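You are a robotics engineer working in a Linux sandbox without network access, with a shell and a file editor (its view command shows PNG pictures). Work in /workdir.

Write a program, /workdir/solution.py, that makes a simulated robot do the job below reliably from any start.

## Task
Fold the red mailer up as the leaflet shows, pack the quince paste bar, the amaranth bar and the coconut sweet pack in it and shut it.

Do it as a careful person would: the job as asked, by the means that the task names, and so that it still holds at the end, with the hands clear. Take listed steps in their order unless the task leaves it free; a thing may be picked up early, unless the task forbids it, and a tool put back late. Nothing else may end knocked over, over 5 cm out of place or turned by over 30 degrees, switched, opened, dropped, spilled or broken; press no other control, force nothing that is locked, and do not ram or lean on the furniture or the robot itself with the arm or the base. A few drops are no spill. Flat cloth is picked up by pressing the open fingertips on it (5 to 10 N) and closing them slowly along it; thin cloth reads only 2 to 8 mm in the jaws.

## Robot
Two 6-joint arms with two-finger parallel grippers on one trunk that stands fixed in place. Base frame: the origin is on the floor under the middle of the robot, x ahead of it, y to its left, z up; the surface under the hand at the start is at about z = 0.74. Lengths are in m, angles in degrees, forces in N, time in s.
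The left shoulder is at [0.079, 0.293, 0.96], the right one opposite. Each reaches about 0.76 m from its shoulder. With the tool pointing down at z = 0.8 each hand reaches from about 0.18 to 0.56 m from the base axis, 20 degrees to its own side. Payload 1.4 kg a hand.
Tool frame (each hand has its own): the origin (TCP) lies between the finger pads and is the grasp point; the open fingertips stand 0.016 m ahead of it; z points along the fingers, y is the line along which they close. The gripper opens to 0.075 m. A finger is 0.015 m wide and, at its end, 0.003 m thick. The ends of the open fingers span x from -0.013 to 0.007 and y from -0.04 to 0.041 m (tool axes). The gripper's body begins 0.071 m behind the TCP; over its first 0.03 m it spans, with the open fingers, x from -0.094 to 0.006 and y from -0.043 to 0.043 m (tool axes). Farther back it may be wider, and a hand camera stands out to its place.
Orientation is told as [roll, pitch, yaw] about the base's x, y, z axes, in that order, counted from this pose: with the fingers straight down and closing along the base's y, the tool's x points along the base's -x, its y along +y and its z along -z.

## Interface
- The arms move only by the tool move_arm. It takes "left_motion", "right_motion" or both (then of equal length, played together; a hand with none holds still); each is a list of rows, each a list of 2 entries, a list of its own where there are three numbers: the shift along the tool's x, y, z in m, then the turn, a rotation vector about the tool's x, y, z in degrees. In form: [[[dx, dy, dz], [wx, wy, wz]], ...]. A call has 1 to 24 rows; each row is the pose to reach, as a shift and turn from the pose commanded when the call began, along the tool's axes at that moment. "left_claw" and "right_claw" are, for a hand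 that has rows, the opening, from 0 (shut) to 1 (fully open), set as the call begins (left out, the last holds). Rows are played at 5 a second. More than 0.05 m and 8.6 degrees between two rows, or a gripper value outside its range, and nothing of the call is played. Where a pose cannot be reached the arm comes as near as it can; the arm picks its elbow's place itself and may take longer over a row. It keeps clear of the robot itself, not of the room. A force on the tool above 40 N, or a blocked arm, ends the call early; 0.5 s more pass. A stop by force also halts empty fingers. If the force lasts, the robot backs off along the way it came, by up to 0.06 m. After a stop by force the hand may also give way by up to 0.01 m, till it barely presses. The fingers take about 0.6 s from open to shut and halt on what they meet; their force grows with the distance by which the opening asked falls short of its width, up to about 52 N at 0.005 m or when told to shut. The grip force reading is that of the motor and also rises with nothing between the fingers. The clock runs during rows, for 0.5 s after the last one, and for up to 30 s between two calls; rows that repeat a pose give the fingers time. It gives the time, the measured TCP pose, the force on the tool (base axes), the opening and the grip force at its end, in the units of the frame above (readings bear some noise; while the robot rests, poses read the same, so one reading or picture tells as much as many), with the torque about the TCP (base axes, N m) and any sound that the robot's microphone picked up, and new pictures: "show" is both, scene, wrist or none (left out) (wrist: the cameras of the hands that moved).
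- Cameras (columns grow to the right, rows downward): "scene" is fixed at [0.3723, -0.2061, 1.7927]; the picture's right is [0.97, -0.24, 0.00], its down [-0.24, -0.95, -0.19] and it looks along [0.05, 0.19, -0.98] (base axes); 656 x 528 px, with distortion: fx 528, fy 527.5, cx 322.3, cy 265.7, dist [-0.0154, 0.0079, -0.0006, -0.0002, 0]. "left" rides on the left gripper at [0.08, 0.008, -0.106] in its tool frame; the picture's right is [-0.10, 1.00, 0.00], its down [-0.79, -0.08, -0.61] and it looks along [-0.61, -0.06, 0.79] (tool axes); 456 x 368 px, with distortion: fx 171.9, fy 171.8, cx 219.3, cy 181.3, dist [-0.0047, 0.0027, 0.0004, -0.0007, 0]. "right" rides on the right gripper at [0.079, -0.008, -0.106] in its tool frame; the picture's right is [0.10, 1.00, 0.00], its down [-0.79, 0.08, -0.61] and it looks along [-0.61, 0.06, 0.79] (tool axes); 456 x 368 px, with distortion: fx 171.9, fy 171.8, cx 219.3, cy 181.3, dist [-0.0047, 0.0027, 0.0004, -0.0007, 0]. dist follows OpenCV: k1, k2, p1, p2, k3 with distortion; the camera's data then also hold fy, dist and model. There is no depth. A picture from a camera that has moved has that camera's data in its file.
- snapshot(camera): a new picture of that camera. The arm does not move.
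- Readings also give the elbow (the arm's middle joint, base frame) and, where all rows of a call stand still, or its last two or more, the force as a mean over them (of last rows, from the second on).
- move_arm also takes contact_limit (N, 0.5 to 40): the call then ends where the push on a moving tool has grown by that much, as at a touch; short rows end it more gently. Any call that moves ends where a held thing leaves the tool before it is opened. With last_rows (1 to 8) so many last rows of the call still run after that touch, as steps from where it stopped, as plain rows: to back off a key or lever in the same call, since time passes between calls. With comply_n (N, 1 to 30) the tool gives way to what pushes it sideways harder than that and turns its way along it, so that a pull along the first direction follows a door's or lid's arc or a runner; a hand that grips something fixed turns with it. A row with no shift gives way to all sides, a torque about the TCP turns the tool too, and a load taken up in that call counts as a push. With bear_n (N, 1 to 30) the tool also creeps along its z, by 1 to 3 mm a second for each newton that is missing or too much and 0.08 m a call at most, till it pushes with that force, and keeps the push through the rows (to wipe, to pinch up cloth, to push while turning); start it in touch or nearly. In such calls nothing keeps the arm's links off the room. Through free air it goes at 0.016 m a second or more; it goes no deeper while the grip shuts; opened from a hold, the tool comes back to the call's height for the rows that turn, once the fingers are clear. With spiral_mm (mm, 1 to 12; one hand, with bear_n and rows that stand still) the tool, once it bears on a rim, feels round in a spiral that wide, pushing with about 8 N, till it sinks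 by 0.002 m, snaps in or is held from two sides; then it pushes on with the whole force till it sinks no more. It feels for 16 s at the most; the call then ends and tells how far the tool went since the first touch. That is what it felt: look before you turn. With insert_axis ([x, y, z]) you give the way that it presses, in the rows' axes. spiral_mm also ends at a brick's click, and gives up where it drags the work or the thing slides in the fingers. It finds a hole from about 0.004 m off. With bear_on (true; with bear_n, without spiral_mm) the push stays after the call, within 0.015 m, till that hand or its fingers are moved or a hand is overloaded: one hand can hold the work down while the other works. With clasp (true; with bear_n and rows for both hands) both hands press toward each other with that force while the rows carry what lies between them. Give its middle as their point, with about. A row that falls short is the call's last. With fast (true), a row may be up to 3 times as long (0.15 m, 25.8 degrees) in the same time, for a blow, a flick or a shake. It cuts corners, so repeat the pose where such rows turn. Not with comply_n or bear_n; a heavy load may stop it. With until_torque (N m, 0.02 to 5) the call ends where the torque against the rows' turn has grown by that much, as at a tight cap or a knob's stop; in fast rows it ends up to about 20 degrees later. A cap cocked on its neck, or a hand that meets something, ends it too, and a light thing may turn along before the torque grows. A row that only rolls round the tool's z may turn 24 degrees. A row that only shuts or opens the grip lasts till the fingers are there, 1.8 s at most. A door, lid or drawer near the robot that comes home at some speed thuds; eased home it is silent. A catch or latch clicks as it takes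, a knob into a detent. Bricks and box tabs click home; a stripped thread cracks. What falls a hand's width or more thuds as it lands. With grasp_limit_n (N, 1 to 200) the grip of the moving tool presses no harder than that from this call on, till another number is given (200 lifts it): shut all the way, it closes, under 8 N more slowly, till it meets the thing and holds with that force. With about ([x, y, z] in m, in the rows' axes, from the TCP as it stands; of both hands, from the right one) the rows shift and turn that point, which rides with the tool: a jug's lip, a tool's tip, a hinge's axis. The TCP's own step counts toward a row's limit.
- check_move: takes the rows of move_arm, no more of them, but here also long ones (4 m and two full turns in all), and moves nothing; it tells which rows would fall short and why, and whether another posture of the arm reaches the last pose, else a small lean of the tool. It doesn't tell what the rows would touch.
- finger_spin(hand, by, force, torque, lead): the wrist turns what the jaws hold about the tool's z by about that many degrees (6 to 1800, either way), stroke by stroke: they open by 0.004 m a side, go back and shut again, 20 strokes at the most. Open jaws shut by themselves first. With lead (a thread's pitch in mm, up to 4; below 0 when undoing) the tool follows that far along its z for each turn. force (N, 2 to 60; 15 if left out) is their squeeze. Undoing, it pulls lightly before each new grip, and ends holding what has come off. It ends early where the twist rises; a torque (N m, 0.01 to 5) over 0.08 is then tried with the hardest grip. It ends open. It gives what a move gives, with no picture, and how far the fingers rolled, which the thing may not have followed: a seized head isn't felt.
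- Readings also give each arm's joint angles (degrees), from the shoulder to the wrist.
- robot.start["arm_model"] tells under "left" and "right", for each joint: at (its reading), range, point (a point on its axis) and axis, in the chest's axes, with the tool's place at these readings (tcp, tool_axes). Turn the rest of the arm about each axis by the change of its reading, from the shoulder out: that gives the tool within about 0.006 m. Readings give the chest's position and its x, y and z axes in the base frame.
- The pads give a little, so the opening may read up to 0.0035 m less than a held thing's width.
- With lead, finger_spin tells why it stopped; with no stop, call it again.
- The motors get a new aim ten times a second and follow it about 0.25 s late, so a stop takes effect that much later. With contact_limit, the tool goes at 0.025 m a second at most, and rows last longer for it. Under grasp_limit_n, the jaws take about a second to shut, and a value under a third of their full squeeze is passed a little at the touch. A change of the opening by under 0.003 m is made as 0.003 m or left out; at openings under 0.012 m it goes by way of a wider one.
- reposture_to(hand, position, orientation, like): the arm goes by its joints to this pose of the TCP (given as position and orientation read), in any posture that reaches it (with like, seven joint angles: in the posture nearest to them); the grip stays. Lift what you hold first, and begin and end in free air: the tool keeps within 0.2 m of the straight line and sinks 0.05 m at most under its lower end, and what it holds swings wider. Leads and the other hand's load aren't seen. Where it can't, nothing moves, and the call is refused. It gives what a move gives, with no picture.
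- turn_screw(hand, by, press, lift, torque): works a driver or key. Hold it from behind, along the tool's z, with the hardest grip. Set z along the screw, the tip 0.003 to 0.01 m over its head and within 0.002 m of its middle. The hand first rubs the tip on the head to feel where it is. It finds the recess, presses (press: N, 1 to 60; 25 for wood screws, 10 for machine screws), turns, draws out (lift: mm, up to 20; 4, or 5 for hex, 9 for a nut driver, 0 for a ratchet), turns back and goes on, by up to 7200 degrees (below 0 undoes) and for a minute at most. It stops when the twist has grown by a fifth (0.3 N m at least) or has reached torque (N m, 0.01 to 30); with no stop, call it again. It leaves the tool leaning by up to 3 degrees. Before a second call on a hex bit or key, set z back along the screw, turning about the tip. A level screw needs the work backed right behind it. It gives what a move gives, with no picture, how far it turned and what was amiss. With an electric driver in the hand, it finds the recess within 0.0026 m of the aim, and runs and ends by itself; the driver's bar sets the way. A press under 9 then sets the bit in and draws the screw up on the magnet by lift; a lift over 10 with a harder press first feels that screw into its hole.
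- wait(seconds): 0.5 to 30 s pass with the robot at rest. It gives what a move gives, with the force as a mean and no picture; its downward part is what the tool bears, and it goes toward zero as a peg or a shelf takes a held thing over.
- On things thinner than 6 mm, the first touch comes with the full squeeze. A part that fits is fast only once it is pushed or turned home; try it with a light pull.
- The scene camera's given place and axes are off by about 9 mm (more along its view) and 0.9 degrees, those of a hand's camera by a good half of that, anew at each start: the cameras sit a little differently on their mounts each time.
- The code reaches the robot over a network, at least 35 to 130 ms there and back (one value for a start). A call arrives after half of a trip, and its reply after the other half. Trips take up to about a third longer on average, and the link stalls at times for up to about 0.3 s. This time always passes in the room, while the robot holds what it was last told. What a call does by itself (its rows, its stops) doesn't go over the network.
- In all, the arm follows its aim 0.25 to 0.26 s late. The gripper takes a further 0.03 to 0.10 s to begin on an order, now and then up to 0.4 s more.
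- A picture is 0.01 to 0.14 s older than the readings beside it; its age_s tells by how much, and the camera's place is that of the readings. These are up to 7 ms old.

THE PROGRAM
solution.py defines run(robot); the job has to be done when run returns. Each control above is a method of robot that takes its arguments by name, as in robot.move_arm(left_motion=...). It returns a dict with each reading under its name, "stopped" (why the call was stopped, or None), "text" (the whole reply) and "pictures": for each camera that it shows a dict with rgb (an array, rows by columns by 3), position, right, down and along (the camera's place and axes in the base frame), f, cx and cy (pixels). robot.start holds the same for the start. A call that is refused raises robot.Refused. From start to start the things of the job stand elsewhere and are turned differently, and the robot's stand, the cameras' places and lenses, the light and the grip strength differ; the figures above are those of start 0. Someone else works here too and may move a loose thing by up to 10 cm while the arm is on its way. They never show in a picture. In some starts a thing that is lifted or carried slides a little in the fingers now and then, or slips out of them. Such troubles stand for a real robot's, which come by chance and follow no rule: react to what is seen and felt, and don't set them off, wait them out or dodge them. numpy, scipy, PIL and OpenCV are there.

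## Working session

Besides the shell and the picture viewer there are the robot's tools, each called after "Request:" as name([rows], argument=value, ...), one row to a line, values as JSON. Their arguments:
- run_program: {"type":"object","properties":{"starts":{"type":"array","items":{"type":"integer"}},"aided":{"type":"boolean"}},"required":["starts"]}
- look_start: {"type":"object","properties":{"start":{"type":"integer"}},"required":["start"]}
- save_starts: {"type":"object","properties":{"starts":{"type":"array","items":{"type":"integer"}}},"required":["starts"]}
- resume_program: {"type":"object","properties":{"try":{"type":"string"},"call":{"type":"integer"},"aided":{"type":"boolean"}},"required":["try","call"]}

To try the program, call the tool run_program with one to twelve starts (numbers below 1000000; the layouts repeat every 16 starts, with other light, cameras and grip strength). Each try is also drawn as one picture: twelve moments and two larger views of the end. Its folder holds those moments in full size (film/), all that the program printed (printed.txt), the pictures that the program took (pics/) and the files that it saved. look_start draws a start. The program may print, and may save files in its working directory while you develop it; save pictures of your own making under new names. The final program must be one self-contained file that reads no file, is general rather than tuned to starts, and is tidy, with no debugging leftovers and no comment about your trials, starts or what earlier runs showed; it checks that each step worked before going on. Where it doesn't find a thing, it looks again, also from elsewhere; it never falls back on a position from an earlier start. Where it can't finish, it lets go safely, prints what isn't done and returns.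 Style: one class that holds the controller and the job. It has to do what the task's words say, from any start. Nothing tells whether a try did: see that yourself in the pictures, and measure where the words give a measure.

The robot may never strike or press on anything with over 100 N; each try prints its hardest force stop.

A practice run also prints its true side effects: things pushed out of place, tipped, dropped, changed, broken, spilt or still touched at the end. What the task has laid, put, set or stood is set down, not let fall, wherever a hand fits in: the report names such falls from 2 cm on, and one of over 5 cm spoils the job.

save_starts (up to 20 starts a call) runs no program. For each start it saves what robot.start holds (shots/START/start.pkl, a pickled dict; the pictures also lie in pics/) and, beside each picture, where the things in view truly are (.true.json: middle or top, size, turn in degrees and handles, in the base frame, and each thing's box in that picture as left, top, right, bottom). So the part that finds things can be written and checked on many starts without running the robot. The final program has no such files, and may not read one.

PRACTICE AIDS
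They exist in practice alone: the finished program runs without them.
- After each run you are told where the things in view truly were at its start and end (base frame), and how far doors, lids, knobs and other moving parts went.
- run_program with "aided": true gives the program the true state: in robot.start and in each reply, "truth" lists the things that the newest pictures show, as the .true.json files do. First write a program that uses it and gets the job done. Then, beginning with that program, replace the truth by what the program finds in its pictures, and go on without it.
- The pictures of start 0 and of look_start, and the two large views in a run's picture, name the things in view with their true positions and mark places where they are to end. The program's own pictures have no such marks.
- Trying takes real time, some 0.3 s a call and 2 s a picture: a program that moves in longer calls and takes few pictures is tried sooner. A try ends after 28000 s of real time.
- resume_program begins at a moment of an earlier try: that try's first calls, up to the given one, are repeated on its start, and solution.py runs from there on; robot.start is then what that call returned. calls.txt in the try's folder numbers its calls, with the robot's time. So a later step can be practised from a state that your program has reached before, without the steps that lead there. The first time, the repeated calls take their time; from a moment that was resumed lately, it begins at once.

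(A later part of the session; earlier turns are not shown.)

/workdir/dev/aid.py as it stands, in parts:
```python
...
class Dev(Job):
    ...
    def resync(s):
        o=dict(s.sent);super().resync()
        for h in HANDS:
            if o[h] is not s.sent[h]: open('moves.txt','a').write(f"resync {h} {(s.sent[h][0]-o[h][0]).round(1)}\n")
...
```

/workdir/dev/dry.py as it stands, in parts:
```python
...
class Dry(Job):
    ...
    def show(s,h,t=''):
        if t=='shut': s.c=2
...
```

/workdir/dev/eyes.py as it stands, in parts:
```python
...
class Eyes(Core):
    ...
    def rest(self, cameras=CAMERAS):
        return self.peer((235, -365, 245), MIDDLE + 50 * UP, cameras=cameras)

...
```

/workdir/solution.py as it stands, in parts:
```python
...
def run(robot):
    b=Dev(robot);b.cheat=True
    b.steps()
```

Request:
run_program(starts=[10,2,7], aided=true)

```text
start 10: the program ran to its end; ended at 565 s after 378 calls; force stops 0; side effects: none; picture: runs/071_start10/film.png
truly, at the start (base frame, m): red mailer middle [0.586, 0.276, 0.741], turned 98.0 degrees; quince paste bar middle [0.411, 0.464, 0.75], turned -23.0 degrees; red mailer inside top [0.582, 0.275, 0.743], turned 98.0 degrees; amaranth bar middle [0.271, 0.369, 0.749], turned 6.0 degrees; coconut sweet pack middle [0.332, -0.074, 0.749], turned 175.0 degrees; red mailer right lid wing middle [0.397, 0.36, 0.741], turned to 0.0 degrees (shut 90.0, open 0.0); red mailer left lid wing middle [0.426, 0.145, 0.741], turned to 0.0 degrees (shut 90.0, open 0.0); red mailer right back ear middle [0.484, 0.384, 0.741], turned to 0.0 degrees (shut 90.0, open 0.0); red mailer tuck flap middle [0.331, 0.241, 0.741], turned to -0.0 degrees (shut 90.0, open 0.0); red mailer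 lid middle [0.413, 0.253, 0.741], turned to -0.0 degrees (shut 90.0, open 0.0); red mailer right inner wall middle [0.56, 0.466, 0.741], turned to 0.0 degrees (shut 90.0, open 0.0); red mailer left back ear middle [0.516, 0.144, 0.741], turned to 0.0 degrees (shut 90.0, open 0.0); red mailer right wall top middle [0.565, 0.434, 0.741], turned to 0.0 degrees (shut 90.0, open 0.0); red mailer right outer wall middle [0.569, 0.402, 0.741], turned to -0.0 degrees (shut 90.0, open 0.0); red mailer back wall middle [0.499, 0.264, 0.741], turned to -0.0 degrees (shut 90.0, open 0.0); red mailer left inner wall middle [0.612, 0.086, 0.741], turned to 0.0 degrees (shut 90.0, open 0.0)
truly, at the end (base frame, m): red mailer left wall top middle [0.392, 0.106, 0.8], turned to 81.0 degrees (shut 90.0, open 0.0); red mailer right wall top middle [0.391, -0.085, 0.8], turned to 80.1 degrees (shut 90.0, open 0.0); red mailer left outer wall middle [0.392, 0.109, 0.771], turned to 89.6 degrees (shut 90.0, open 0.0); red mailer left lid wing middle [0.392, 0.097, 0.776], turned to 90.2 degrees (shut 90.0, open 0.0); red mailer left inner wall middle [0.392, 0.102, 0.772], turned to 98.2 degrees (shut 90.0, open 0.0); red mailer right outer wall middle [0.391, -0.088, 0.771], turned to 89.6 degrees (shut 90.0, open 0.0); red mailer right inner wall middle [0.391, -0.081, 0.772], turned to 99.1 degrees (shut 90.0, open 0.0); red mailer lid middle [0.392, 0.01, 0.797], turned to 91.3 degrees (shut 90.0, open 0.0); red mailer front wall middle [0.332, 0.011, 0.77], turned to 89.4 degrees (shut 90.0, open 0.0); red mailer back wall middle [0.45, 0.01, 0.771], turned to 91.0 degrees (shut 90.0, open 0.0)
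truly, parts that move: red mailer right lid wing turns from 90 (shut) to 0 (open) degrees: 0 at the start, 0 to 172 on the way, 90.3 at the end; red mailer left lid wing turns from 90 (shut) to 0 (open) degrees: 0 at the start, 0 to 172 on the way, 90.2 at the end; red mailer right back ear turns from 90 (shut) to 0 (open) degrees: 0 at the start, -78.8 to 129.5 on the way, 89.5 at the end; red mailer tuck flap turns from 90 (shut) to 0 (open) degrees: -0 at the start, -0 to 105.3 on the way, 88.2 at the end; red mailer lid turns from 90 (shut) to 0 (open) degrees: -0 at the start, -32.5 to 91.3 on the way, 91.3 at the end; red mailer right inner wall turns from 90 (shut) to 0 (open) degrees: 0 at the start, 0 to 105.8 on the way, 99.1 at the end; red mailer left back ear turns from 90 (shut) to 0 (open) degrees: 0 at the start, -78.8 to 133.8 on the way, 89.5 at the end; red mailer right wall top turns from 90 (shut) to 0 (open) degrees: 0 at the start, -0.2 to 97.9 on the way, 80.1 at the end

   ># 112 left hand out of reach, approached as far as the arm can: row 5 (row 5: the arm would meet the other arm; short by 0.005 m and 7.0
While trying to start the flaps: a hand was stopped.
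   ># 114 left hand out of reach, approached as far as the arm can: row 1 (row 1: the arm would meet the other arm; short by 0.024 m and 0.0
look F=1 T=0 [373.  50. 178.] err [-1.  0. -0.] 0.92 1s
look F=14 T=10 [371.  48. 178.] err [ 0.  0. -0.] 0.93 1s
== raise the back wall @132 t=181
look B=96 L=-14 lbe=-45 rbe=-45 [371.  45. 178.] err [ 0. -0.  0.] 0.93 1s
== raise the front wall @146 t=211
look F=81(86) T=11(19) [372.  45. 178.] err [-0.  1.  0.] 0.84 1s
== set the box straight @160 t=238
look  [389.   4. -90.] err [-1. -0.  0.] 0.97 1s
== fold the right ears in @170 t=255
look rfe=75 rbe=72 [389.   3. -90.] err [ 1. -1.  0.] 0.91 1s
== fold the left ears in @184 t=281
look lfe=76 lbe=74 [389.   4. -90.] err [0. 0. 0.] 0.93 1s
== lock the right side @198 t=306
   ># 220 heard: click, click
look  [394.   5. -90.] err [-1.  1.  0.] 0.92 1s
== lock the left side @223 t=342
   ># 248 heard: click, click
look  [396.   9. -90.] err [-1.  1.  0.] 0.86 1s
== pack the quince paste bar @251 t=381
look  [396.   9. -90.] err [-1.  1.  0.] 0.86 0s
qui [367. 522.  67.] err [-8.  4.  5.]
look  [396.   9. -90.] err [-1.  1.  0.] 0.84 1s
[54.  5.  2.] qui 51,5,13 y0 t0 | ama -359,-126,10 y-84 t0 | coc 389,14,9 y0 t0 | 
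== pack the amaranth bar @270 t=411
   ># 279 stopped in row 17 (left hand): the held thing left the tool; the commanded pose is now the measured one
look  [396.   9. -90.] err [-1.  1.  0.] 0.84 1s
look  [396.  10. -90.] err [-2.  1.  0.] 0.82 1s
[-56.   1.  -1.] qui 52,5,13 y0 t0 | ama -55,2,12 y-1 t0 | coc 390,15,10 y0 t0 | 
== pack the coconut sweet pack @297 t=452
look  [396.  10. -90.] err [-2.  1.  0.] 0.81 1s
[2. 2. 4.] qui 55,6,13 y1 t0 | ama -55,2,12 y-1 t0 | coc -0,3,12 y0 t0 | 
== fold the right wing @310 t=473
look rw=90(94) [391.  14. -91.] err [-1.  0.  0.] 0.82 1s
== fold the left wing @321 t=488
look lw=90 [388.  10. -91.] err [-0.  1.  0.] 0.84 1s
== fold the tuck flap @332 t=504
look T=46(51) [389.  11. -91.] err [-1.  1. -0.] 0.79 1s
== lower the lid @342 t=519
look L=39(42) [389.  11. -91.] err [-2.  1.  0.] 0.81 1s
== tuck the flap in @354 t=535
look L=72(77) T=102(86) [391.  10. -90.] err [-2.  1. -0.] 0.73 1s
CHEAT
== press the lid home @367 t=554
look L=91(87) T=88(102) [391.  10. -90.] err [-2.  1.  0.] 0.82 0s
CHEAT
== end @375 t=565

start 2: the program ran to its end; ended at 402 s after 257 calls; force stops 0; side effects: none; picture: runs/071_start2/film.png
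truly, at the start (base frame, m): red mailer middle [0.446, -0.118, 0.741], turned -89.0 degrees; quince paste bar middle [0.678, 0.136, 0.75], turned -60.0 degrees; red mailer inside top [0.45, -0.118, 0.743], turned -89.0 degrees; amaranth bar middle [0.52, 0.244, 0.749], turned 161.0 degrees; coconut sweet pack middle [0.603, -0.348, 0.749], turned -165.0 degrees; red mailer front wall middle [0.358, -0.119, 0.741], turned to 0.0 degrees (shut 90.0, open 0.0); red mailer right front ear middle [0.361, -0.24, 0.741], turned to -0.0 degrees (shut 90.0, open 0.0); red mailer right outer wall middle [0.447, -0.246, 0.741], turned to -0.0 degrees (shut 90.0, open 0.0); red mailer right wall top middle [0.448, -0.278, 0.741], turned to 0.0 degrees (shut 90.0, open 0.0); red mailer left front ear middle [0.358, 0.002, 0.741], turned to -0.0 degrees (shut 90.0, open 0.0); red mailer right inner wall middle [0.448, -0.31, 0.741], turned to 0.0 degrees (shut 90.0, open 0.0); red mailer left outer wall middle [0.445, 0.009, 0.741], turned to -0.0 degrees (shut 90.0, open 0.0); red mailer back wall middle [0.534, -0.117, 0.741], turned to -0.0 degrees (shut 90.0, open 0.0); red mailer right back ear middle [0.534, -0.238, 0.741], turned to 0.0 degrees (shut 90.0, open 0.0); red mailer left wall top middle [0.444, 0.041, 0.741], turned to 0.0 degrees (shut 90.0, open 0.0); red mailer left inner wall middle [0.444, 0.073, 0.741], turned to 0.0 degrees (shut 90.0, open 0.0)
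truly, at the end (base frame, m): red mailer middle [0.413, 0.0, 0.741], turned -90.0 degrees; quince paste bar middle [0.511, 0.435, 0.75], turned -85.0 degrees; red mailer inside top [0.417, 0.0, 0.743], turned -90.0 degrees; amaranth bar middle [0.414, 0.38, 0.749], turned 90.0 degrees; coconut sweet pack middle [0.399, -0.387, 0.749], turned -90.0 degrees; red mailer right wall top middle [0.413, -0.134, 0.79], turned to 50.2 degrees (shut 90.0, open 0.0); red mailer right inner wall middle [0.413, -0.107, 0.803], turned to 59.0 degrees (shut 90.0, open 0.0); red mailer left front ear middle [0.375, 0.101, 0.773], turned to 77.6 degrees (shut 90.0, open 0.0); red mailer right front ear middle [0.375, -0.099, 0.773], turned to 79.7 degrees (shut 90.0, open 0.0); red mailer left inner wall middle [0.413, 0.192, 0.743], turned to 0.1 degrees (shut 90.0, open 0.0); red mailer left lid wing middle [0.494, 0.108, 0.855], turned to 0.3 degrees (shut 90.0, open 0.0); red mailer right lid wing middle [0.494, -0.108, 0.855], turned to 0.2 degrees (shut 90.0, open 0.0); red mailer right outer wall middle [0.413, -0.117, 0.764], turned to 50.9 degrees (shut 90.0, open 0.0); red mailer left wall top middle [0.413, 0.16, 0.742], turned to 0.2 degrees (shut 90.0, open 0.0); red mailer left outer wall middle [0.413, 0.128, 0.742], turned to 0.7 degrees (shut 90.0, open 0.0); red mailer left back ear middle [0.449, 0.102, 0.771], turned to 73.8 degrees (shut 90.0, open 0.0)
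truly, parts that move: red mailer front wall turns from 90 (shut) to 0 (open) degrees: 0 at the start, 0 to 140.8 on the way, 81.1 at the end; red mailer right front ear turns from 90 (shut) to 0 (open) degrees: -0 at the start, -12.6 to 134.4 on the way, 79.7 at the end; red mailer right outer wall turns from 90 (shut) to 0 (open) degrees: -0 at the start, -0.7 to 90.5 on the way, 50.9 at the end; red mailer right wall top turns from 90 (shut) to 0 (open) degrees: 0 at the start, -0.1 to 96.7 on the way, 50.2 at the end; red mailer left front ear turns from 90 (shut) to 0 (open) degrees: -0 at the start, -12.6 to 139.6 on the way, 77.6 at the end; red mailer right inner wall turns from 90 (shut) to 0 (open) degrees: 0 at the start, 0 to 103.6 on the way, 59 at the end; red mailer left outer wall turns from 90 (shut) to 0 (open) degrees: -0 at the start, -0.1 to 0.7 on the way, 0.7 at the end; red mailer back wall turns from 90 (shut) to 0 (open) degrees: -0 at the start, -0 to 161.5 on the way, 85.7 at the end
adjust True 11 / 11 worst [5.  5.8] touch [] gauge [ 2.5 -2.2  0.1] 4s
ama [522. 249.  72.] err [-0.  7.  1.]
qui [686. 140.  30.] err [ 6.  6. -0.]
flat [ 448. -120.  -88.] err [-0.  0.  1.]
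stroke 8 13 [-105.  118.    0.] 0
flat [376. -44. -92.] err [ 0. -1.  0.]
stroke 12 27 [-33.  46.   0.] -88
flat [ 368.    8. -132.] err [ 1. -1.  1.]
stroke 11 16 [-11.  29.   0.] -48
flat [ 316.   36. -152.] err [ 3. -0. -1.]
stroke 10 13 [56. 13.  0.] -28
flat [ 340.   44. -164.] err [ 0. -2. -0.]
stroke 10 10 [43.  9.  0.] -16
flat [ 340.   64. -172.] err [-2.  1.  1.]
stroke 8 8 [ 50. -10.   0.] -8
flat [ 372.   52. -176.] err [ 3. -2. -1.]
stroke 6 6 [22.  3.  0.] -4
flat [384.  56. 180.] err [-0. -2. -1.]
adjust True 11 / 11 worst [5.3 5.4] touch [ 0.2 -0.5  0.9 -0.3 -0.  -0.9  0.5  0.6  0.1 -0.2 -0.1  0.4  0.2  0.3] gauge [ 1.6 -1.3  0.2] 4s
== start the flaps @136 t=191
   ># 144 left hand out of reach, approached as far as the arm can: row 1 (row 1: the arm would meet the other arm; short by 0.009 m and 1.0
While trying to start the flaps: a hand was stopped.
   ># 146 left hand out of reach, approached as far as the arm can: row 1 (row 1: the arm would meet the other arm; short by 0.025 m and 2.0
look F=14 T=0 [ 380.   57. -179.] err [ 1.  1. -0.] 0.88 1s
look F=14 T=15 [ 379.   60. -179.] err [ 1.  0. -0.] 0.90 1s
== raise the back wall @158 t=225
   ># 165 the left wrist leant on something, up to 10 N
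look B=96 L=-12 T=16(22) lbe=-45(-53) rbe=-45 [ 378.   54. -179.] err [ 1. -2. -0.] 0.91 1s
== raise the front wall @171 t=256
look F=81(84) T=16(25) lbe=-45(-53) [ 379.   53. -179.] err [ 1. -0. -0.] 0.89 1s
== set the box straight @185 t=284
look L=-12(-19) T=16(31) [406.   1. -91.] err [-0. -0. -0.] 0.83 1s
CHEAT
== fold the right ears in @195 t=302
   ># 200 the left forearm leant on something, up to 8 N
look T=16(22) rfe=75 rbe=73 [406.   1. -91.] err [ 1. -1. -0.] 0.88 1s
== fold the left ears in @209 t=329
look T=16(22) lfe=78 lbe=74 [406.   1. -91.] err [1. 0. 0.] 0.89 1s
== lock the right side @223 t=356
look T=16(23) rbe=83(74) ro=51(0) rt=50(-0) ri=59(0) [413.  -0. -90.] err [ 0. -1. -0.] 0.74 1s
CHEAT
FAILED could not lock the right side
== end @254 t=402

start 7: the program ran to its end; ended at 444 s after 308 calls; force stops 0; side effects: none; picture: runs/071_start7/film.png
truly, at the start (base frame, m): red mailer middle [0.407, 0.125, 0.741], turned 125.0 degrees; quince paste bar middle [0.263, 0.486, 0.75], turned 134.0 degrees; red mailer inside top [0.404, 0.123, 0.743], turned 125.0 degrees; amaranth bar middle [0.407, 0.454, 0.749], turned -173.0 degrees; coconut sweet pack middle [0.4, -0.289, 0.749], turned -179.0 degrees; red mailer lid middle [0.264, 0.025, 0.741], turned to -0.0 degrees (shut 90.0, open 0.0); red mailer right inner wall middle [0.297, 0.282, 0.741], turned to 0.0 degrees (shut 90.0, open 0.0); red mailer right wall top middle [0.316, 0.256, 0.741], turned to 0.0 degrees (shut 90.0, open 0.0); red mailer tuck flap middle [0.196, -0.022, 0.741], turned to -0.0 degrees (shut 90.0, open 0.0); red mailer back wall middle [0.335, 0.074, 0.741], turned to -0.0 degrees (shut 90.0, open 0.0); red mailer left lid wing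 middle [0.325, -0.065, 0.741], turned to 0.0 degrees (shut 90.0, open 0.0); red mailer right outer wall middle [0.334, 0.229, 0.741], turned to -0.0 degrees (shut 90.0, open 0.0); red mailer right front ear middle [0.409, 0.274, 0.741], turned to -0.0 degrees (shut 90.0, open 0.0); red mailer right lid wing middle [0.201, 0.113, 0.741], turned to 0.0 degrees (shut 90.0, open 0.0); red mailer left back ear middle [0.405, -0.024, 0.741], turned to 0.0 degrees (shut 90.0, open 0.0); red mailer right back ear middle [0.267, 0.174, 0.741], turned to 0.0 degrees (shut 90.0, open 0.0)
truly, at the end (base frame, m): red mailer middle [0.399, -0.002, 0.741], turned -90.0 degrees; quince paste bar middle [0.263, 0.486, 0.75], turned 134.0 degrees; red mailer inside top [0.403, -0.001, 0.743], turned -90.0 degrees; amaranth bar middle [0.407, 0.454, 0.749], turned -173.0 degrees; coconut sweet pack middle [0.417, -0.378, 0.749], turned -90.0 degrees; red mailer left wall top middle [0.398, 0.094, 0.8], turned to 80.2 degrees (shut 90.0, open 0.0); red mailer left lid wing middle [0.471, 0.107, 0.857], turned to 0.5 degrees (shut 90.0, open 0.0); red mailer right wall top middle [0.4, -0.097, 0.8], turned to 79.6 degrees (shut 90.0, open 0.0); red mailer right lid wing middle [0.473, -0.109, 0.857], turned to 0.2 degrees (shut 90.0, open 0.0); red mailer left outer wall middle [0.398, 0.097, 0.771], turned to 89.6 degrees (shut 90.0, open 0.0); red mailer left inner wall middle [0.398, 0.09, 0.772], turned to 99.0 degrees (shut 90.0, open 0.0); red mailer right outer wall middle [0.4, -0.1, 0.771], turned to 89.6 degrees (shut 90.0, open 0.0); red mailer right inner wall middle [0.4, -0.093, 0.772], turned to 99.6 degrees (shut 90.0, open 0.0); red mailer tuck flap middle [0.485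, -0.001, 0.937], turned to 13.0 degrees (shut 90.0, open 0.0); red mailer front wall middle [0.34, -0.002, 0.77], turned to 88.8 degrees (shut 90.0, open 0.0); red mailer lid middle [0.472, -0.001, 0.856], turned to -11.6 degrees (shut 90.0, open 0.0)
truly, parts that move: red mailer lid turns from 90 (shut) to 0 (open) degrees: -0 at the start, -30 to 22.8 on the way, -11.6 at the end; red mailer right inner wall turns from 90 (shut) to 0 (open) degrees: 0 at the start, 0 to 105.8 on the way, 99.6 at the end; red mailer right wall top turns from 90 (shut) to 0 (open) degrees: 0 at the start, 0 to 87.9 on the way, 79.6 at the end; red mailer tuck flap turns from 90 (shut) to 0 (open) degrees: -0 at the start, -0.2 to 20.1 on the way, 13 at the end; red mailer back wall turns from 90 (shut) to 0 (open) degrees: -0 at the start, -0 to 161.8 on the way, 88.9 at the end; red mailer left lid wing turns from 90 (shut) to 0 (open) degrees: 0 at the start, 0 to 0.5 on the way, 0.5 at the end; red mailer right outer wall turns from 90 (shut) to 0 (open) degrees: -0 at the start, -0 to 90.5 on the way, 89.6 at the end; red mailer right front ear turns from 90 (shut) to 0 (open) degrees: -0 at the start, -11.6 to 137.4 on the way, 89.5 at the end
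p to 12 N
   ># 144 the left wrist leant on something, up to 10 N
look B=97 L=-12 lbe=-45 rbe=-45 [369.  42. 180.] err [ 0. -1.  0.] 0.92 1s
== raise the front wall @150 t=215
look F=81 T=14(21) [370.  39. 180.] err [-1. -1. -0.] 0.89 1s
== set the box straight @164 t=243
look  [385.  -2. -90.] err [-0. -0.  0.] 0.93 1s
== fold the right ears in @174 t=260
look rfe=76 rbe=75 [385.  -2. -90.] err [ 0. -1.  0.] 0.92 1s
== fold the left ears in @188 t=287
look lfe=74 lbe=73 [385.  -2. -90.] err [-0.  1.  0.] 0.88 1s
== lock the right side @202 t=313
   ># 224 heard: click, click
look  [391.   1. -89.] err [-1.  0. -0.] 0.87 1s
== lock the left side @227 t=349
   ># 252 heard: click, click
look  [399.  -1. -89.] err [-1.  0.  0.] 0.84 1s
== pack the quince paste bar @255 t=389
   ># 261 left hand out of reach, approached as far as the arm can: row 1 (row 1: the arm would meet the robot's body; short by 0.011 m and 
   ># 262 left hand out of reach, approached as far as the arm can: row 1 (row 1: the arm would meet the robot's body; short by 0.008 m and 
look  [399.  -2. -89.] err [-1. -0.  0.] 0.85 0s
   ># 271 left hand out of reach, approached as far as the arm can: row 1 (row 1: the arm would meet the robot's body; short by 0.011 m and 
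   ># 272 left hand out of reach, approached as far as the arm can: row 1 (row 1: the arm would meet the robot's body; short by 0.006 m and 
look  [399.  -2. -89.] err [-1. -0.  0.] 0.85 1s
   ># 281 left hand out of reach, approached as far as the arm can: row 1 (row 1: the arm would meet the robot's body; short by 0.015 m and 
   ># 282 left hand out of reach, approached as far as the arm can: row 1 (row 1: the arm would meet the robot's body; short by 0.007 m and 
look  [399.  -2. -89.] err [-1.  0.  0.] 0.85 1s
   ># 291 left hand out of reach, approached as far as the arm can: row 1 (row 1: the arm would meet the robot's body; short by 0.012 m and 
   ># 292 left hand out of reach, approached as far as the arm can: row 1 (row 1: the arm would meet the robot's body; short by 0.007 m and 
look  [399.  -2. -89.] err [-0.  1.  0.] 0.86 1s
   ># 301 left hand out of reach, approached as far as the arm can: row 1 (row 1: the arm would meet the robot's body; short by 0.009 m and 
   ># 302 left hand out of reach, approached as far as the arm can: row 1 (row 1: the arm would meet the robot's body; short by 0.007 m and 
look  [399.  -2. -89.] err [-0.  1.  0.] 0.86 1s
FAILED could not pack the quince paste bar
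== end @305 t=443
```

```bash
cd /workdir
f(){ awk -v a=$2 -v b=$3 '{n=substr($1,2)+0} n>=a&&n<=b' runs/$1/show.txt | sed -E "s/ (L|T|lbe|lfe|lw|rw|lo|lt|li)=-?[0-9]+//g" | cut -c1-140; }; f 071_start2 224 256; echo; f 071_start7 203 226 | sed -n '6,20p'
```

```text
#229 pinch l(-56,-58,36) e(-1,1,1) F(-1,-2,2) o3 B=88 F=89 rbe=73 rfe=74 |0,1,1 r-0,-0,1
#230 lift l(-56,-55,69) e(-1,-0,1) F(-1,-2,1) o3 B=88 F=83 rbe=73 rfe=74 |1,-5,17 r-16,-0,1
#231 under r(158,-31,25) e(1,1,-2) F(3,1,-1) o48 B=86 F=87 rbe=72 rfe=74 ri=4 ro=8 rt=4 |-10,-7,17 r-13,2,2
#232 lowered r(157,-32,25) e(1,0,-2) F(0,1,-2) o48 B=86 F=90 rbe=72 rfe=74 ri=7 ro=9 rt=8 |-1,1,1 r0,0,1
#233 half r(136,-30,77) e(2,2,-1) F(1,2,-4) o48 B=80 F=88 rbe=78 rfe=85 ri=3 ro=48 rt=4 |2,6,1 r0,-0,0
#234 up r(84,-30,106) e(-0,2,1) F(2,-0,3) o48 B=80 F=88 rbe=90 rfe=90 ri=5 ro=90 rt=8 |2,6,1 r0,-0,0
#235 over r(31,-29,94) e(-2,3,5) F(2,-2,3) o48 B=82 F=88 rbe=93 rfe=90 ri=12 ro=90 rt=69 |2,6,1 r0,-0,0
#236 off r(152,-32,103) e(-2,-0,4) F(1,-2,2) o48 B=82 F=88 rbe=78 rfe=85 ri=1 ro=46 rt=32 |2,6,1 r0,-0,0
#238 backed r(92,-11,90) e(2,4,6) F(10,-2,7) o75 B=82 F=88 rbe=90 rfe=91 ri=1 ro=90 rt=32 |-1,7,0 r0,0,2
#239 rolled r(73,-13,54) e(0,2,6) F(2,-1,3) o52 B=83 F=88 rbe=92 rfe=90 ri=25 ro=90 rt=80 |-2,8,0 r0,0,2
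#240 down r(78,-12,40) e(-1,3,5) F(1,-1,4) o40 B=84 F=88 rbe=90 rfe=90 ri=35 ro=90 rt=91 |-2,8,0 r0,0,2
#241 down r(86,-11,30) e(-1,4,6) F(1,-0,6) o24 B=86 F=88 rbe=90 rfe=90 ri=58 ro=90 rt=97 |-2,8,0 r0,0,2
#242 shut r(90,-12,30) e(-5,3,6) F(4,-3,8) o14 B=86 F=88 rbe=90 rfe=90 ri=97 ro=90 rt=74 |-2,8,0 r0,0,2
#245 drag r(93,-15,28) e(-1,0,11) F(3,-6,28) o14 B=86 F=88 rbe=90 rfe=90 ri=99 ro=90 rt=72 |-0,6,0 r-0,0,1
#248 drag r(94,-16,28) e(-0,-1,11) F(3,-7,27) o14 B=86 F=88 rbe=90 rfe=90 ri=97 ro=90 rt=73 |1,6,0 r0,0,1
#251 drag r(96,-16,28) e(1,-1,11) F(4,-8,28) o12 B=86 F=88 rbe=90 rfe=90 ri=104 ro=90 rt=70 |1,6,0 r0,0,1

#213 up r(86,-32,105) e(2,-0,-1) F(2,-1,-1) o48 B=86 F=88 rbe=90 rfe=90 ri=5 ro=90 rt=7 |3,3,2 r-0,-1,0
#214 over r(33,-30,93) e(-1,2,4) F(2,0,3) o48 B=82 F=88 rbe=90 rfe=90 ri=23 ro=90 rt=61 |2,3,1 r0,-0,0
#215 off r(155,-31,101) e(1,1,1) F(-0,-3,2) o48 B=82 F=88 rbe=79 rfe=85 ri=8 ro=46 rt=28 |2,3,1 r0,-0,0
#217 backed r(92,-11,87) e(3,4,2) F(9,-0,4) o75 B=82 F=88 rbe=91 rfe=92 ri=7 ro=90 rt=28 |-1,5,0 r0,0,1
#218 rolled r(72,-13,52) e(-1,2,4) F(3,-2,2) o52 B=82 F=88 rbe=90 rfe=90 ri=40 ro=90 rt=67 |-2,5,0 r0,0,2
#219 down r(79,-12,40) e(-0,3,5) F(1,0,4) o40 B=83 F=88 rbe=90 rfe=90 ri=52 ro=90 rt=76 |-2,5,0 r-0,0,2
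#220 down r(87,-12,29) e(0,3,5) F(1,-1,4) o23 B=84 F=88 rbe=90 rfe=90 ri=72 ro=90 rt=88 |-2,5,0 r-0,-0,2
#221 shut r(94,-12,28) e(-1,3,4) F(-1,1,7) o9 B=84 F=88 rbe=90 rfe=90 ri=106 ro=90 rt=74 |-2,6,0 r0,0,1
#224 drag r(95,-13,25) e(1,2,8) F(3,-6,24) o9 B=86 F=88 rbe=90 rfe=90 ri=100 ro=90 rt=81 |-2,6,0 r0,-0,1
```

```bash
cd /workdir; wc -l dev/*.py; cat solution.py
```

```text
   121 dev/aid.py
    61 dev/bot.py
    81 dev/bot2.py
    42 dev/bot3.py
    38 dev/chk.py
   151 dev/control.py
    82 dev/core.py
    44 dev/dry.py
   136 dev/eyes.py
    91 dev/geo.py
    29 dev/geo0.py
    17 dev/he.py
    30 dev/he2.py
   493 dev/job.py
    31 dev/k2.py
    35 dev/kin.py
    18 dev/rect.py
    30 dev/rep.py
   386 dev/sight.py
    35 dev/templ.py
    64 dev/vis.py
  2015 total
import sys
sys.path.insert(0,'/workdir/dev')
from aid import *
def run(robot):
    b=Dev(robot);b.cheat=True
    b.steps()
```

```bash
cd /workdir; cat dev/core.py dev/control.py
```

```text
import itertools
import math
import numpy as np
import cv2
from scipy.spatial.transform import Rotation

HANDS = ('left', 'right')
CAMERAS = ('scene', *HANDS)
SIDE = {'left': -1, 'right': 1}
TABLE = 740.
DOWN = np.diag([-1., 1., -1.])
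MIRROR = np.diag([1., -1., 1.])
LOW = np.array([-148., -88, 2, -88, 2, -118])
HIGH = np.array([173., 118, 175, 88, 178, 118])
TIP = np.array([0, 0, 13.])
UP = np.array([0, 0, 1.])


def rot(axis, deg):
    c, s = math.cos(math.radians(deg)), math.sin(math.radians(deg))
    return np.array({'x': [[1, 0, 0], [0, c, -s], [0, s, c]], 'y': [[c, 0, s], [0, 1, 0], [-s, 0, c]],
                     'z': [[c, -s, 0], [s, c, 0], [0, 0, 1]]}[axis])


def spin(vector):
    return cv2.Rodrigues(np.radians(np.array(vector, float)))[0]


def unspin(R):
    return np.degrees(cv2.Rodrigues(np.array(R))[0].ravel())


def wrap(deg):
    return (deg + 180) % 360 - 180


def heading(deg):
    return rot('z', deg)[:, 0]


def tool(yaw, tilt=0., toward=0.):
    """Tool axes: camera side facing `yaw`, then the fingers swung from straight down by `tilt` toward `toward`."""
    return rot('z', toward) @ rot('y', -tilt) @ rot('z', yaw + 180 - toward) @ DOWN


def forward(hand, q):
    """Place of the fingertips' middle (z from the table) and the tool's axes."""
    turn = rot('z', q[0])
    pitch = turn @ rot('y', q[1] + q[2] + q[3] - 180)
    R = pitch @ rot('x', 90 - q[4]) @ rot('z', -q[5]) @ DOWN
    p = ([60, -300, 960 - TABLE] + turn @ ([20, 0, 0] + rot('y', q[1]) @ [0, 0, 264] + rot('y', q[1] + q[2] - 90) @ [245, 0, 60])
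         + pitch @ [0, 0, -74] + R @ [44, 0, 179.3])
    return (MIRROR @ p, MIRROR @ R @ MIRROR) if hand == 'left' else (p, R)


def inverse(hand, p, R):
    """Joint angles for a pose, and the room left to the nearest limit (degrees; below 0: out of reach)."""
    if hand == 'left':
        p, R = MIRROR @ p, MIRROR @ R @ MIRROR
    w = p - R @ [44, 0, 179.3] - [60, -300, 960 - TABLE]
    q1 = math.degrees(math.atan2(w[1], w[0]))
    M = rot('z', -q1) @ R @ DOWN
    pitch = math.atan2(M[0, 2], M[2, 2])
    r, z = math.hypot(w[0], w[1]) - 20 + 74 * math.sin(pitch), w[2] + 74 * math.cos(pitch)
    upper, fore, span = 264, math.hypot(245, 60), math.hypot(r, z)
    bend = math.acos(min(1, max(-1, (span ** 2 - upper ** 2 - fore ** 2) / (2 * upper * fore))))
    q2 = math.degrees(math.atan2(r, z) - math.atan2(fore * math.sin(bend), upper + fore * math.cos(bend)))
    q3 = math.degrees(bend + math.atan2(60, 245))
    q = np.array([q1, q2, q3, math.degrees(pitch) + 180 - q2 - q3, 90 + math.degrees(math.asin(min(1, max(-1, M[1, 2])))),
                  -math.degrees(math.atan2(M[1, 0], M[1, 1]))])
    return q, min((q - LOW).min(), (HIGH - q).min(), (upper + fore - 6 - span) / 2)


def bearing(hand, p):
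    """Direction and distance from the hand's shoulder to a point."""
    x, y = p[0] - 60, p[1] + 300 * SIDE[hand]
    return math.degrees(math.atan2(y, x)), math.hypot(x, y)


def finger(p, R, side, opening):
    """Pose of the hand whose finger on `side` has its tip's inner edge at p."""
    return np.array(p, float) - R[:, 1] * np.sign(R[:, 1] @ side) * opening / 2, R
from sight import *


class Core:
    def __init__(self, robot):
        self.robot = robot
        self.offset = {h: np.zeros(6) for h in HANDS}
        self.stand = {h: np.zeros(3) for h in HANDS}
        self.rig, self.rig_weight, self.touches = np.zeros(36), np.diag(1 / RIG_SLACK), []
        self.gains = {camera: colour_gain(robot.start['pictures'][camera]) for camera in CAMERAS}
        self.box, self.bend = placed(0, 0, 0), dict.fromkeys(NAMES[1:], 0.)
        self.edge, self.station, self.bare, self.sweets = 0., 400., None, {}
        self.clicks, self.locked, self.views = 0, set(), []
        self.note(robot.start)
        self.sent = {h: self.reading(h) for h in HANDS}

    def note(self, reply):
        if 'left_position' in reply:
            self.state = reply
        self.clicks += sum(line.count('click') for line in reply['text'].splitlines() if line.startswith('heard'))
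        return reply

    def reading(self, hand):
        R = Rotation.from_euler('xyz', self.state[hand + '_orientation'], degrees=True).as_matrix() @ DOWN
        return np.array(self.state[hand + '_position']) * 1000 - TABLE * UP + R @ TIP, R

    def opening(self, hand):
        return self.state[hand + '_opening'] * 1000

    def force(self, hand):
        return np.array(self.state.get(hand + '_mean force', self.state[hand + '_ft_force']))

    def resync(self):
        """Pressing and stops shift the commanded pose. At rest in free air the readings tell where it lies."""
        for hand in HANDS:
            (p, R), (q, S) = self.reading(hand), self.sent[hand]
            if np.linalg.norm(p - q) > 2.5 or np.linalg.norm(unspin(R.T @ S)) > .8:
                self.sent[hand] = p, R

    def corrected(self, hand, pose):
        p, R = forward(hand, inverse(hand, *pose)[0] + self.offset[hand])
        return p + self.stand[hand], R

    def where(self, hand):
        return self.corrected(hand, self.reading(hand))

    def aim(self, hand):
        return self.corrected(hand, self.sent[hand])

    def world(self, p, R):
        return self.box[0] @ p + self.box[1], self.box[0] @ R

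    def local(self, p, R):
        return self.box[0].T @ (p - self.box[1]), self.box[0].T @ R

    def joints(self, hand, pose):
        """Joint readings that bring the hand to a true pose, and the room they leave."""
        q, room = inverse(hand, pose[0] - self.stand[hand], pose[1])
        q = q - self.offset[hand]
        stretch = min(room, 0) if (q + self.offset[hand] > LOW).all() and (q + self.offset[hand] < HIGH).all() else 0
        return q, min((q - LOW).min(), (HIGH - q).min(), q[2] - 26) + stretch

    def solve(self, hand, pose):
        """Joint readings for a pose, with the fingers leaning away from the shoulder where the reach calls for it."""
        p, R = pose
        axis = np.cross(R[:, 2], heading(bearing(hand, p - 180 * R[:, 2])[0]))
        for lean in range(26):
            q, room = self.joints(hand, (p, spin(lean * axis) @ R))
            if room > 1.5:
                return q
        raise RuntimeError(f'the {hand} hand cannot reach {p.round()}')

    def ease(self, rows, stride):
        """Puts in further rows wherever a hand would step farther than a row may."""
        last, eased = {h: inverse(h, *self.sent[h])[0] for h in rows}, {h: [] for h in rows}
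        for row in zip(*rows.values()):
            steps = [(forward(h, last[h]), forward(h, q)) for h, q in zip(rows, row)]
            size = max(max(np.linalg.norm(a[0] - b[0]) / 47.5, np.linalg.norm(unspin(a[1].T @ b[1])) / 8.4) for a, b in steps) / stride
            parts = 1 if size <= 1 else math.ceil(size * 1.25)
            for h, q in zip(rows, row):
                eased[h] += [last[h] + (q - last[h]) * (k + 1) / parts for k in range(parts)]
                last[h] = q
        return eased

    def play(self, rows, claws=None, **options):
        """Plays rows of joint readings, a list for each moving hand. Tells whether all of them ran."""
        rows = self.ease(rows, 2.9 if options.get('fast') else 1.)
        count = max(map(len, rows.values()))
        for first in range(0, count, 24):
            args, ends = dict(options), {}
            for hand, qs in rows.items():
                p0, R0 = self.sent[hand]
                poses = [forward(hand, q) for q in qs[first:first + 24]]
                args[hand + '_motion'] = [[(R0.T @ (p - R @ TIP - p0 + R0 @ TIP) / 1000).tolist(), unspin(R0.T @ R).tolist()]
                                          for p, R in poses]
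                ends[hand] = poses[-1]
                if claws and claws.get(hand) is not None:
                    args[hand + '_claw'] = min(1., claws[hand] / 75)
            reply = self.note(self.robot.move_arm(**args))
            if reply['stopped'] or 'out of reach' in reply['text']:
                self.sent.update({hand: self.reading(hand) for hand in (HANDS if reply['stopped'] else rows)})
                return False
            self.sent.update(ends)
        return True

    def move(self, paths, step=30., turn=7.5, hold=0, claws=None, **options):
        """Takes each hand along straight lines through its poses (table frame), the hands keeping step."""
        legs = max(map(len, paths.values()))
        paths = {h: [self.aim(h)] + (list(P) + list(P[-1:]) * legs)[:legs] for h, P in paths.items()}
        rows = {h: [] for h in paths}
        for i in range(legs):
            turns = {h: unspin(P[i + 1][1] @ P[i][1].T) for h, P in paths.items()}
            n = max(1, math.ceil(max(max(np.linalg.norm(P[i + 1][0] - P[i][0]) / step, np.linalg.norm(turns[h]) / turn)
                                     for h, P in paths.items()) - 1e-3))
            for h, P in paths.items():
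                for k in np.arange(1, n + 1) / n:
                    rows[h].append(self.solve(h, (P[i][0] + k * (P[i + 1][0] - P[i][0]), spin(k * turns[h]) @ P[i][1])))
        return self.play({h: qs + qs[-1:] * hold for h, qs in rows.items()}, claws, **options)

    def both(self, paths, **options):
        """Moves hands together through poses given in the box's frame."""
        if not self.move({h: [self.world(np.array(p, float), R) for p, R in P] for h, P in paths.items()}, **options):
            raise RuntimeError('a hand was stopped')

    def go(self, hand, *poses, claw=None, **options):
        self.both({hand: poses}, claws={hand: claw}, **options)

    def grip(self, hand, width, limit=200, hold=2):
        return self.move({hand: [self.aim(hand)]}, hold=hold, claws={hand: width}, grasp_limit_n=limit)

    def shift(self, hand, by, **options):
        p, R = self.aim(hand)
        return self.move({hand: [(p + by, R)]}, **options)

    def swing(self, goals, claws=None, hold=0):
        """Takes hands to poses (table frame) by their joints, through free air."""
        ends = {h: (inverse(h, *self.sent[h])[0], self.solve(h, pose)) for h, pose in goals.items()}
        for n in range(1, 80):
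            rows = {h: [a + (b - a) * k / n for k in range(n + 1)] for h, (a, b) in ends.items()}
            poses = [[forward(h, q) for q in qs] for h, qs in rows.items()]
            if all(np.linalg.norm(a[0] - b[0]) < 70 and np.linalg.norm(unspin(a[1].T @ b[1])) < 15
                   for P in poses for a, b in zip(P, P[1:])):
                break
        if not self.play({h: qs[1:] + qs[-1:] * hold for h, qs in rows.items()}, claws, fast=True, grasp_limit_n=200):
            raise RuntimeError('a hand was stopped on its way')

    def reach(self, goals, claws):
        self.swing({h: self.world(np.array(p, float), R) for h, (p, R) in goals.items()}, claws)

    def dwell(self, seconds):
        self.note(self.robot.wait(seconds=seconds))
```

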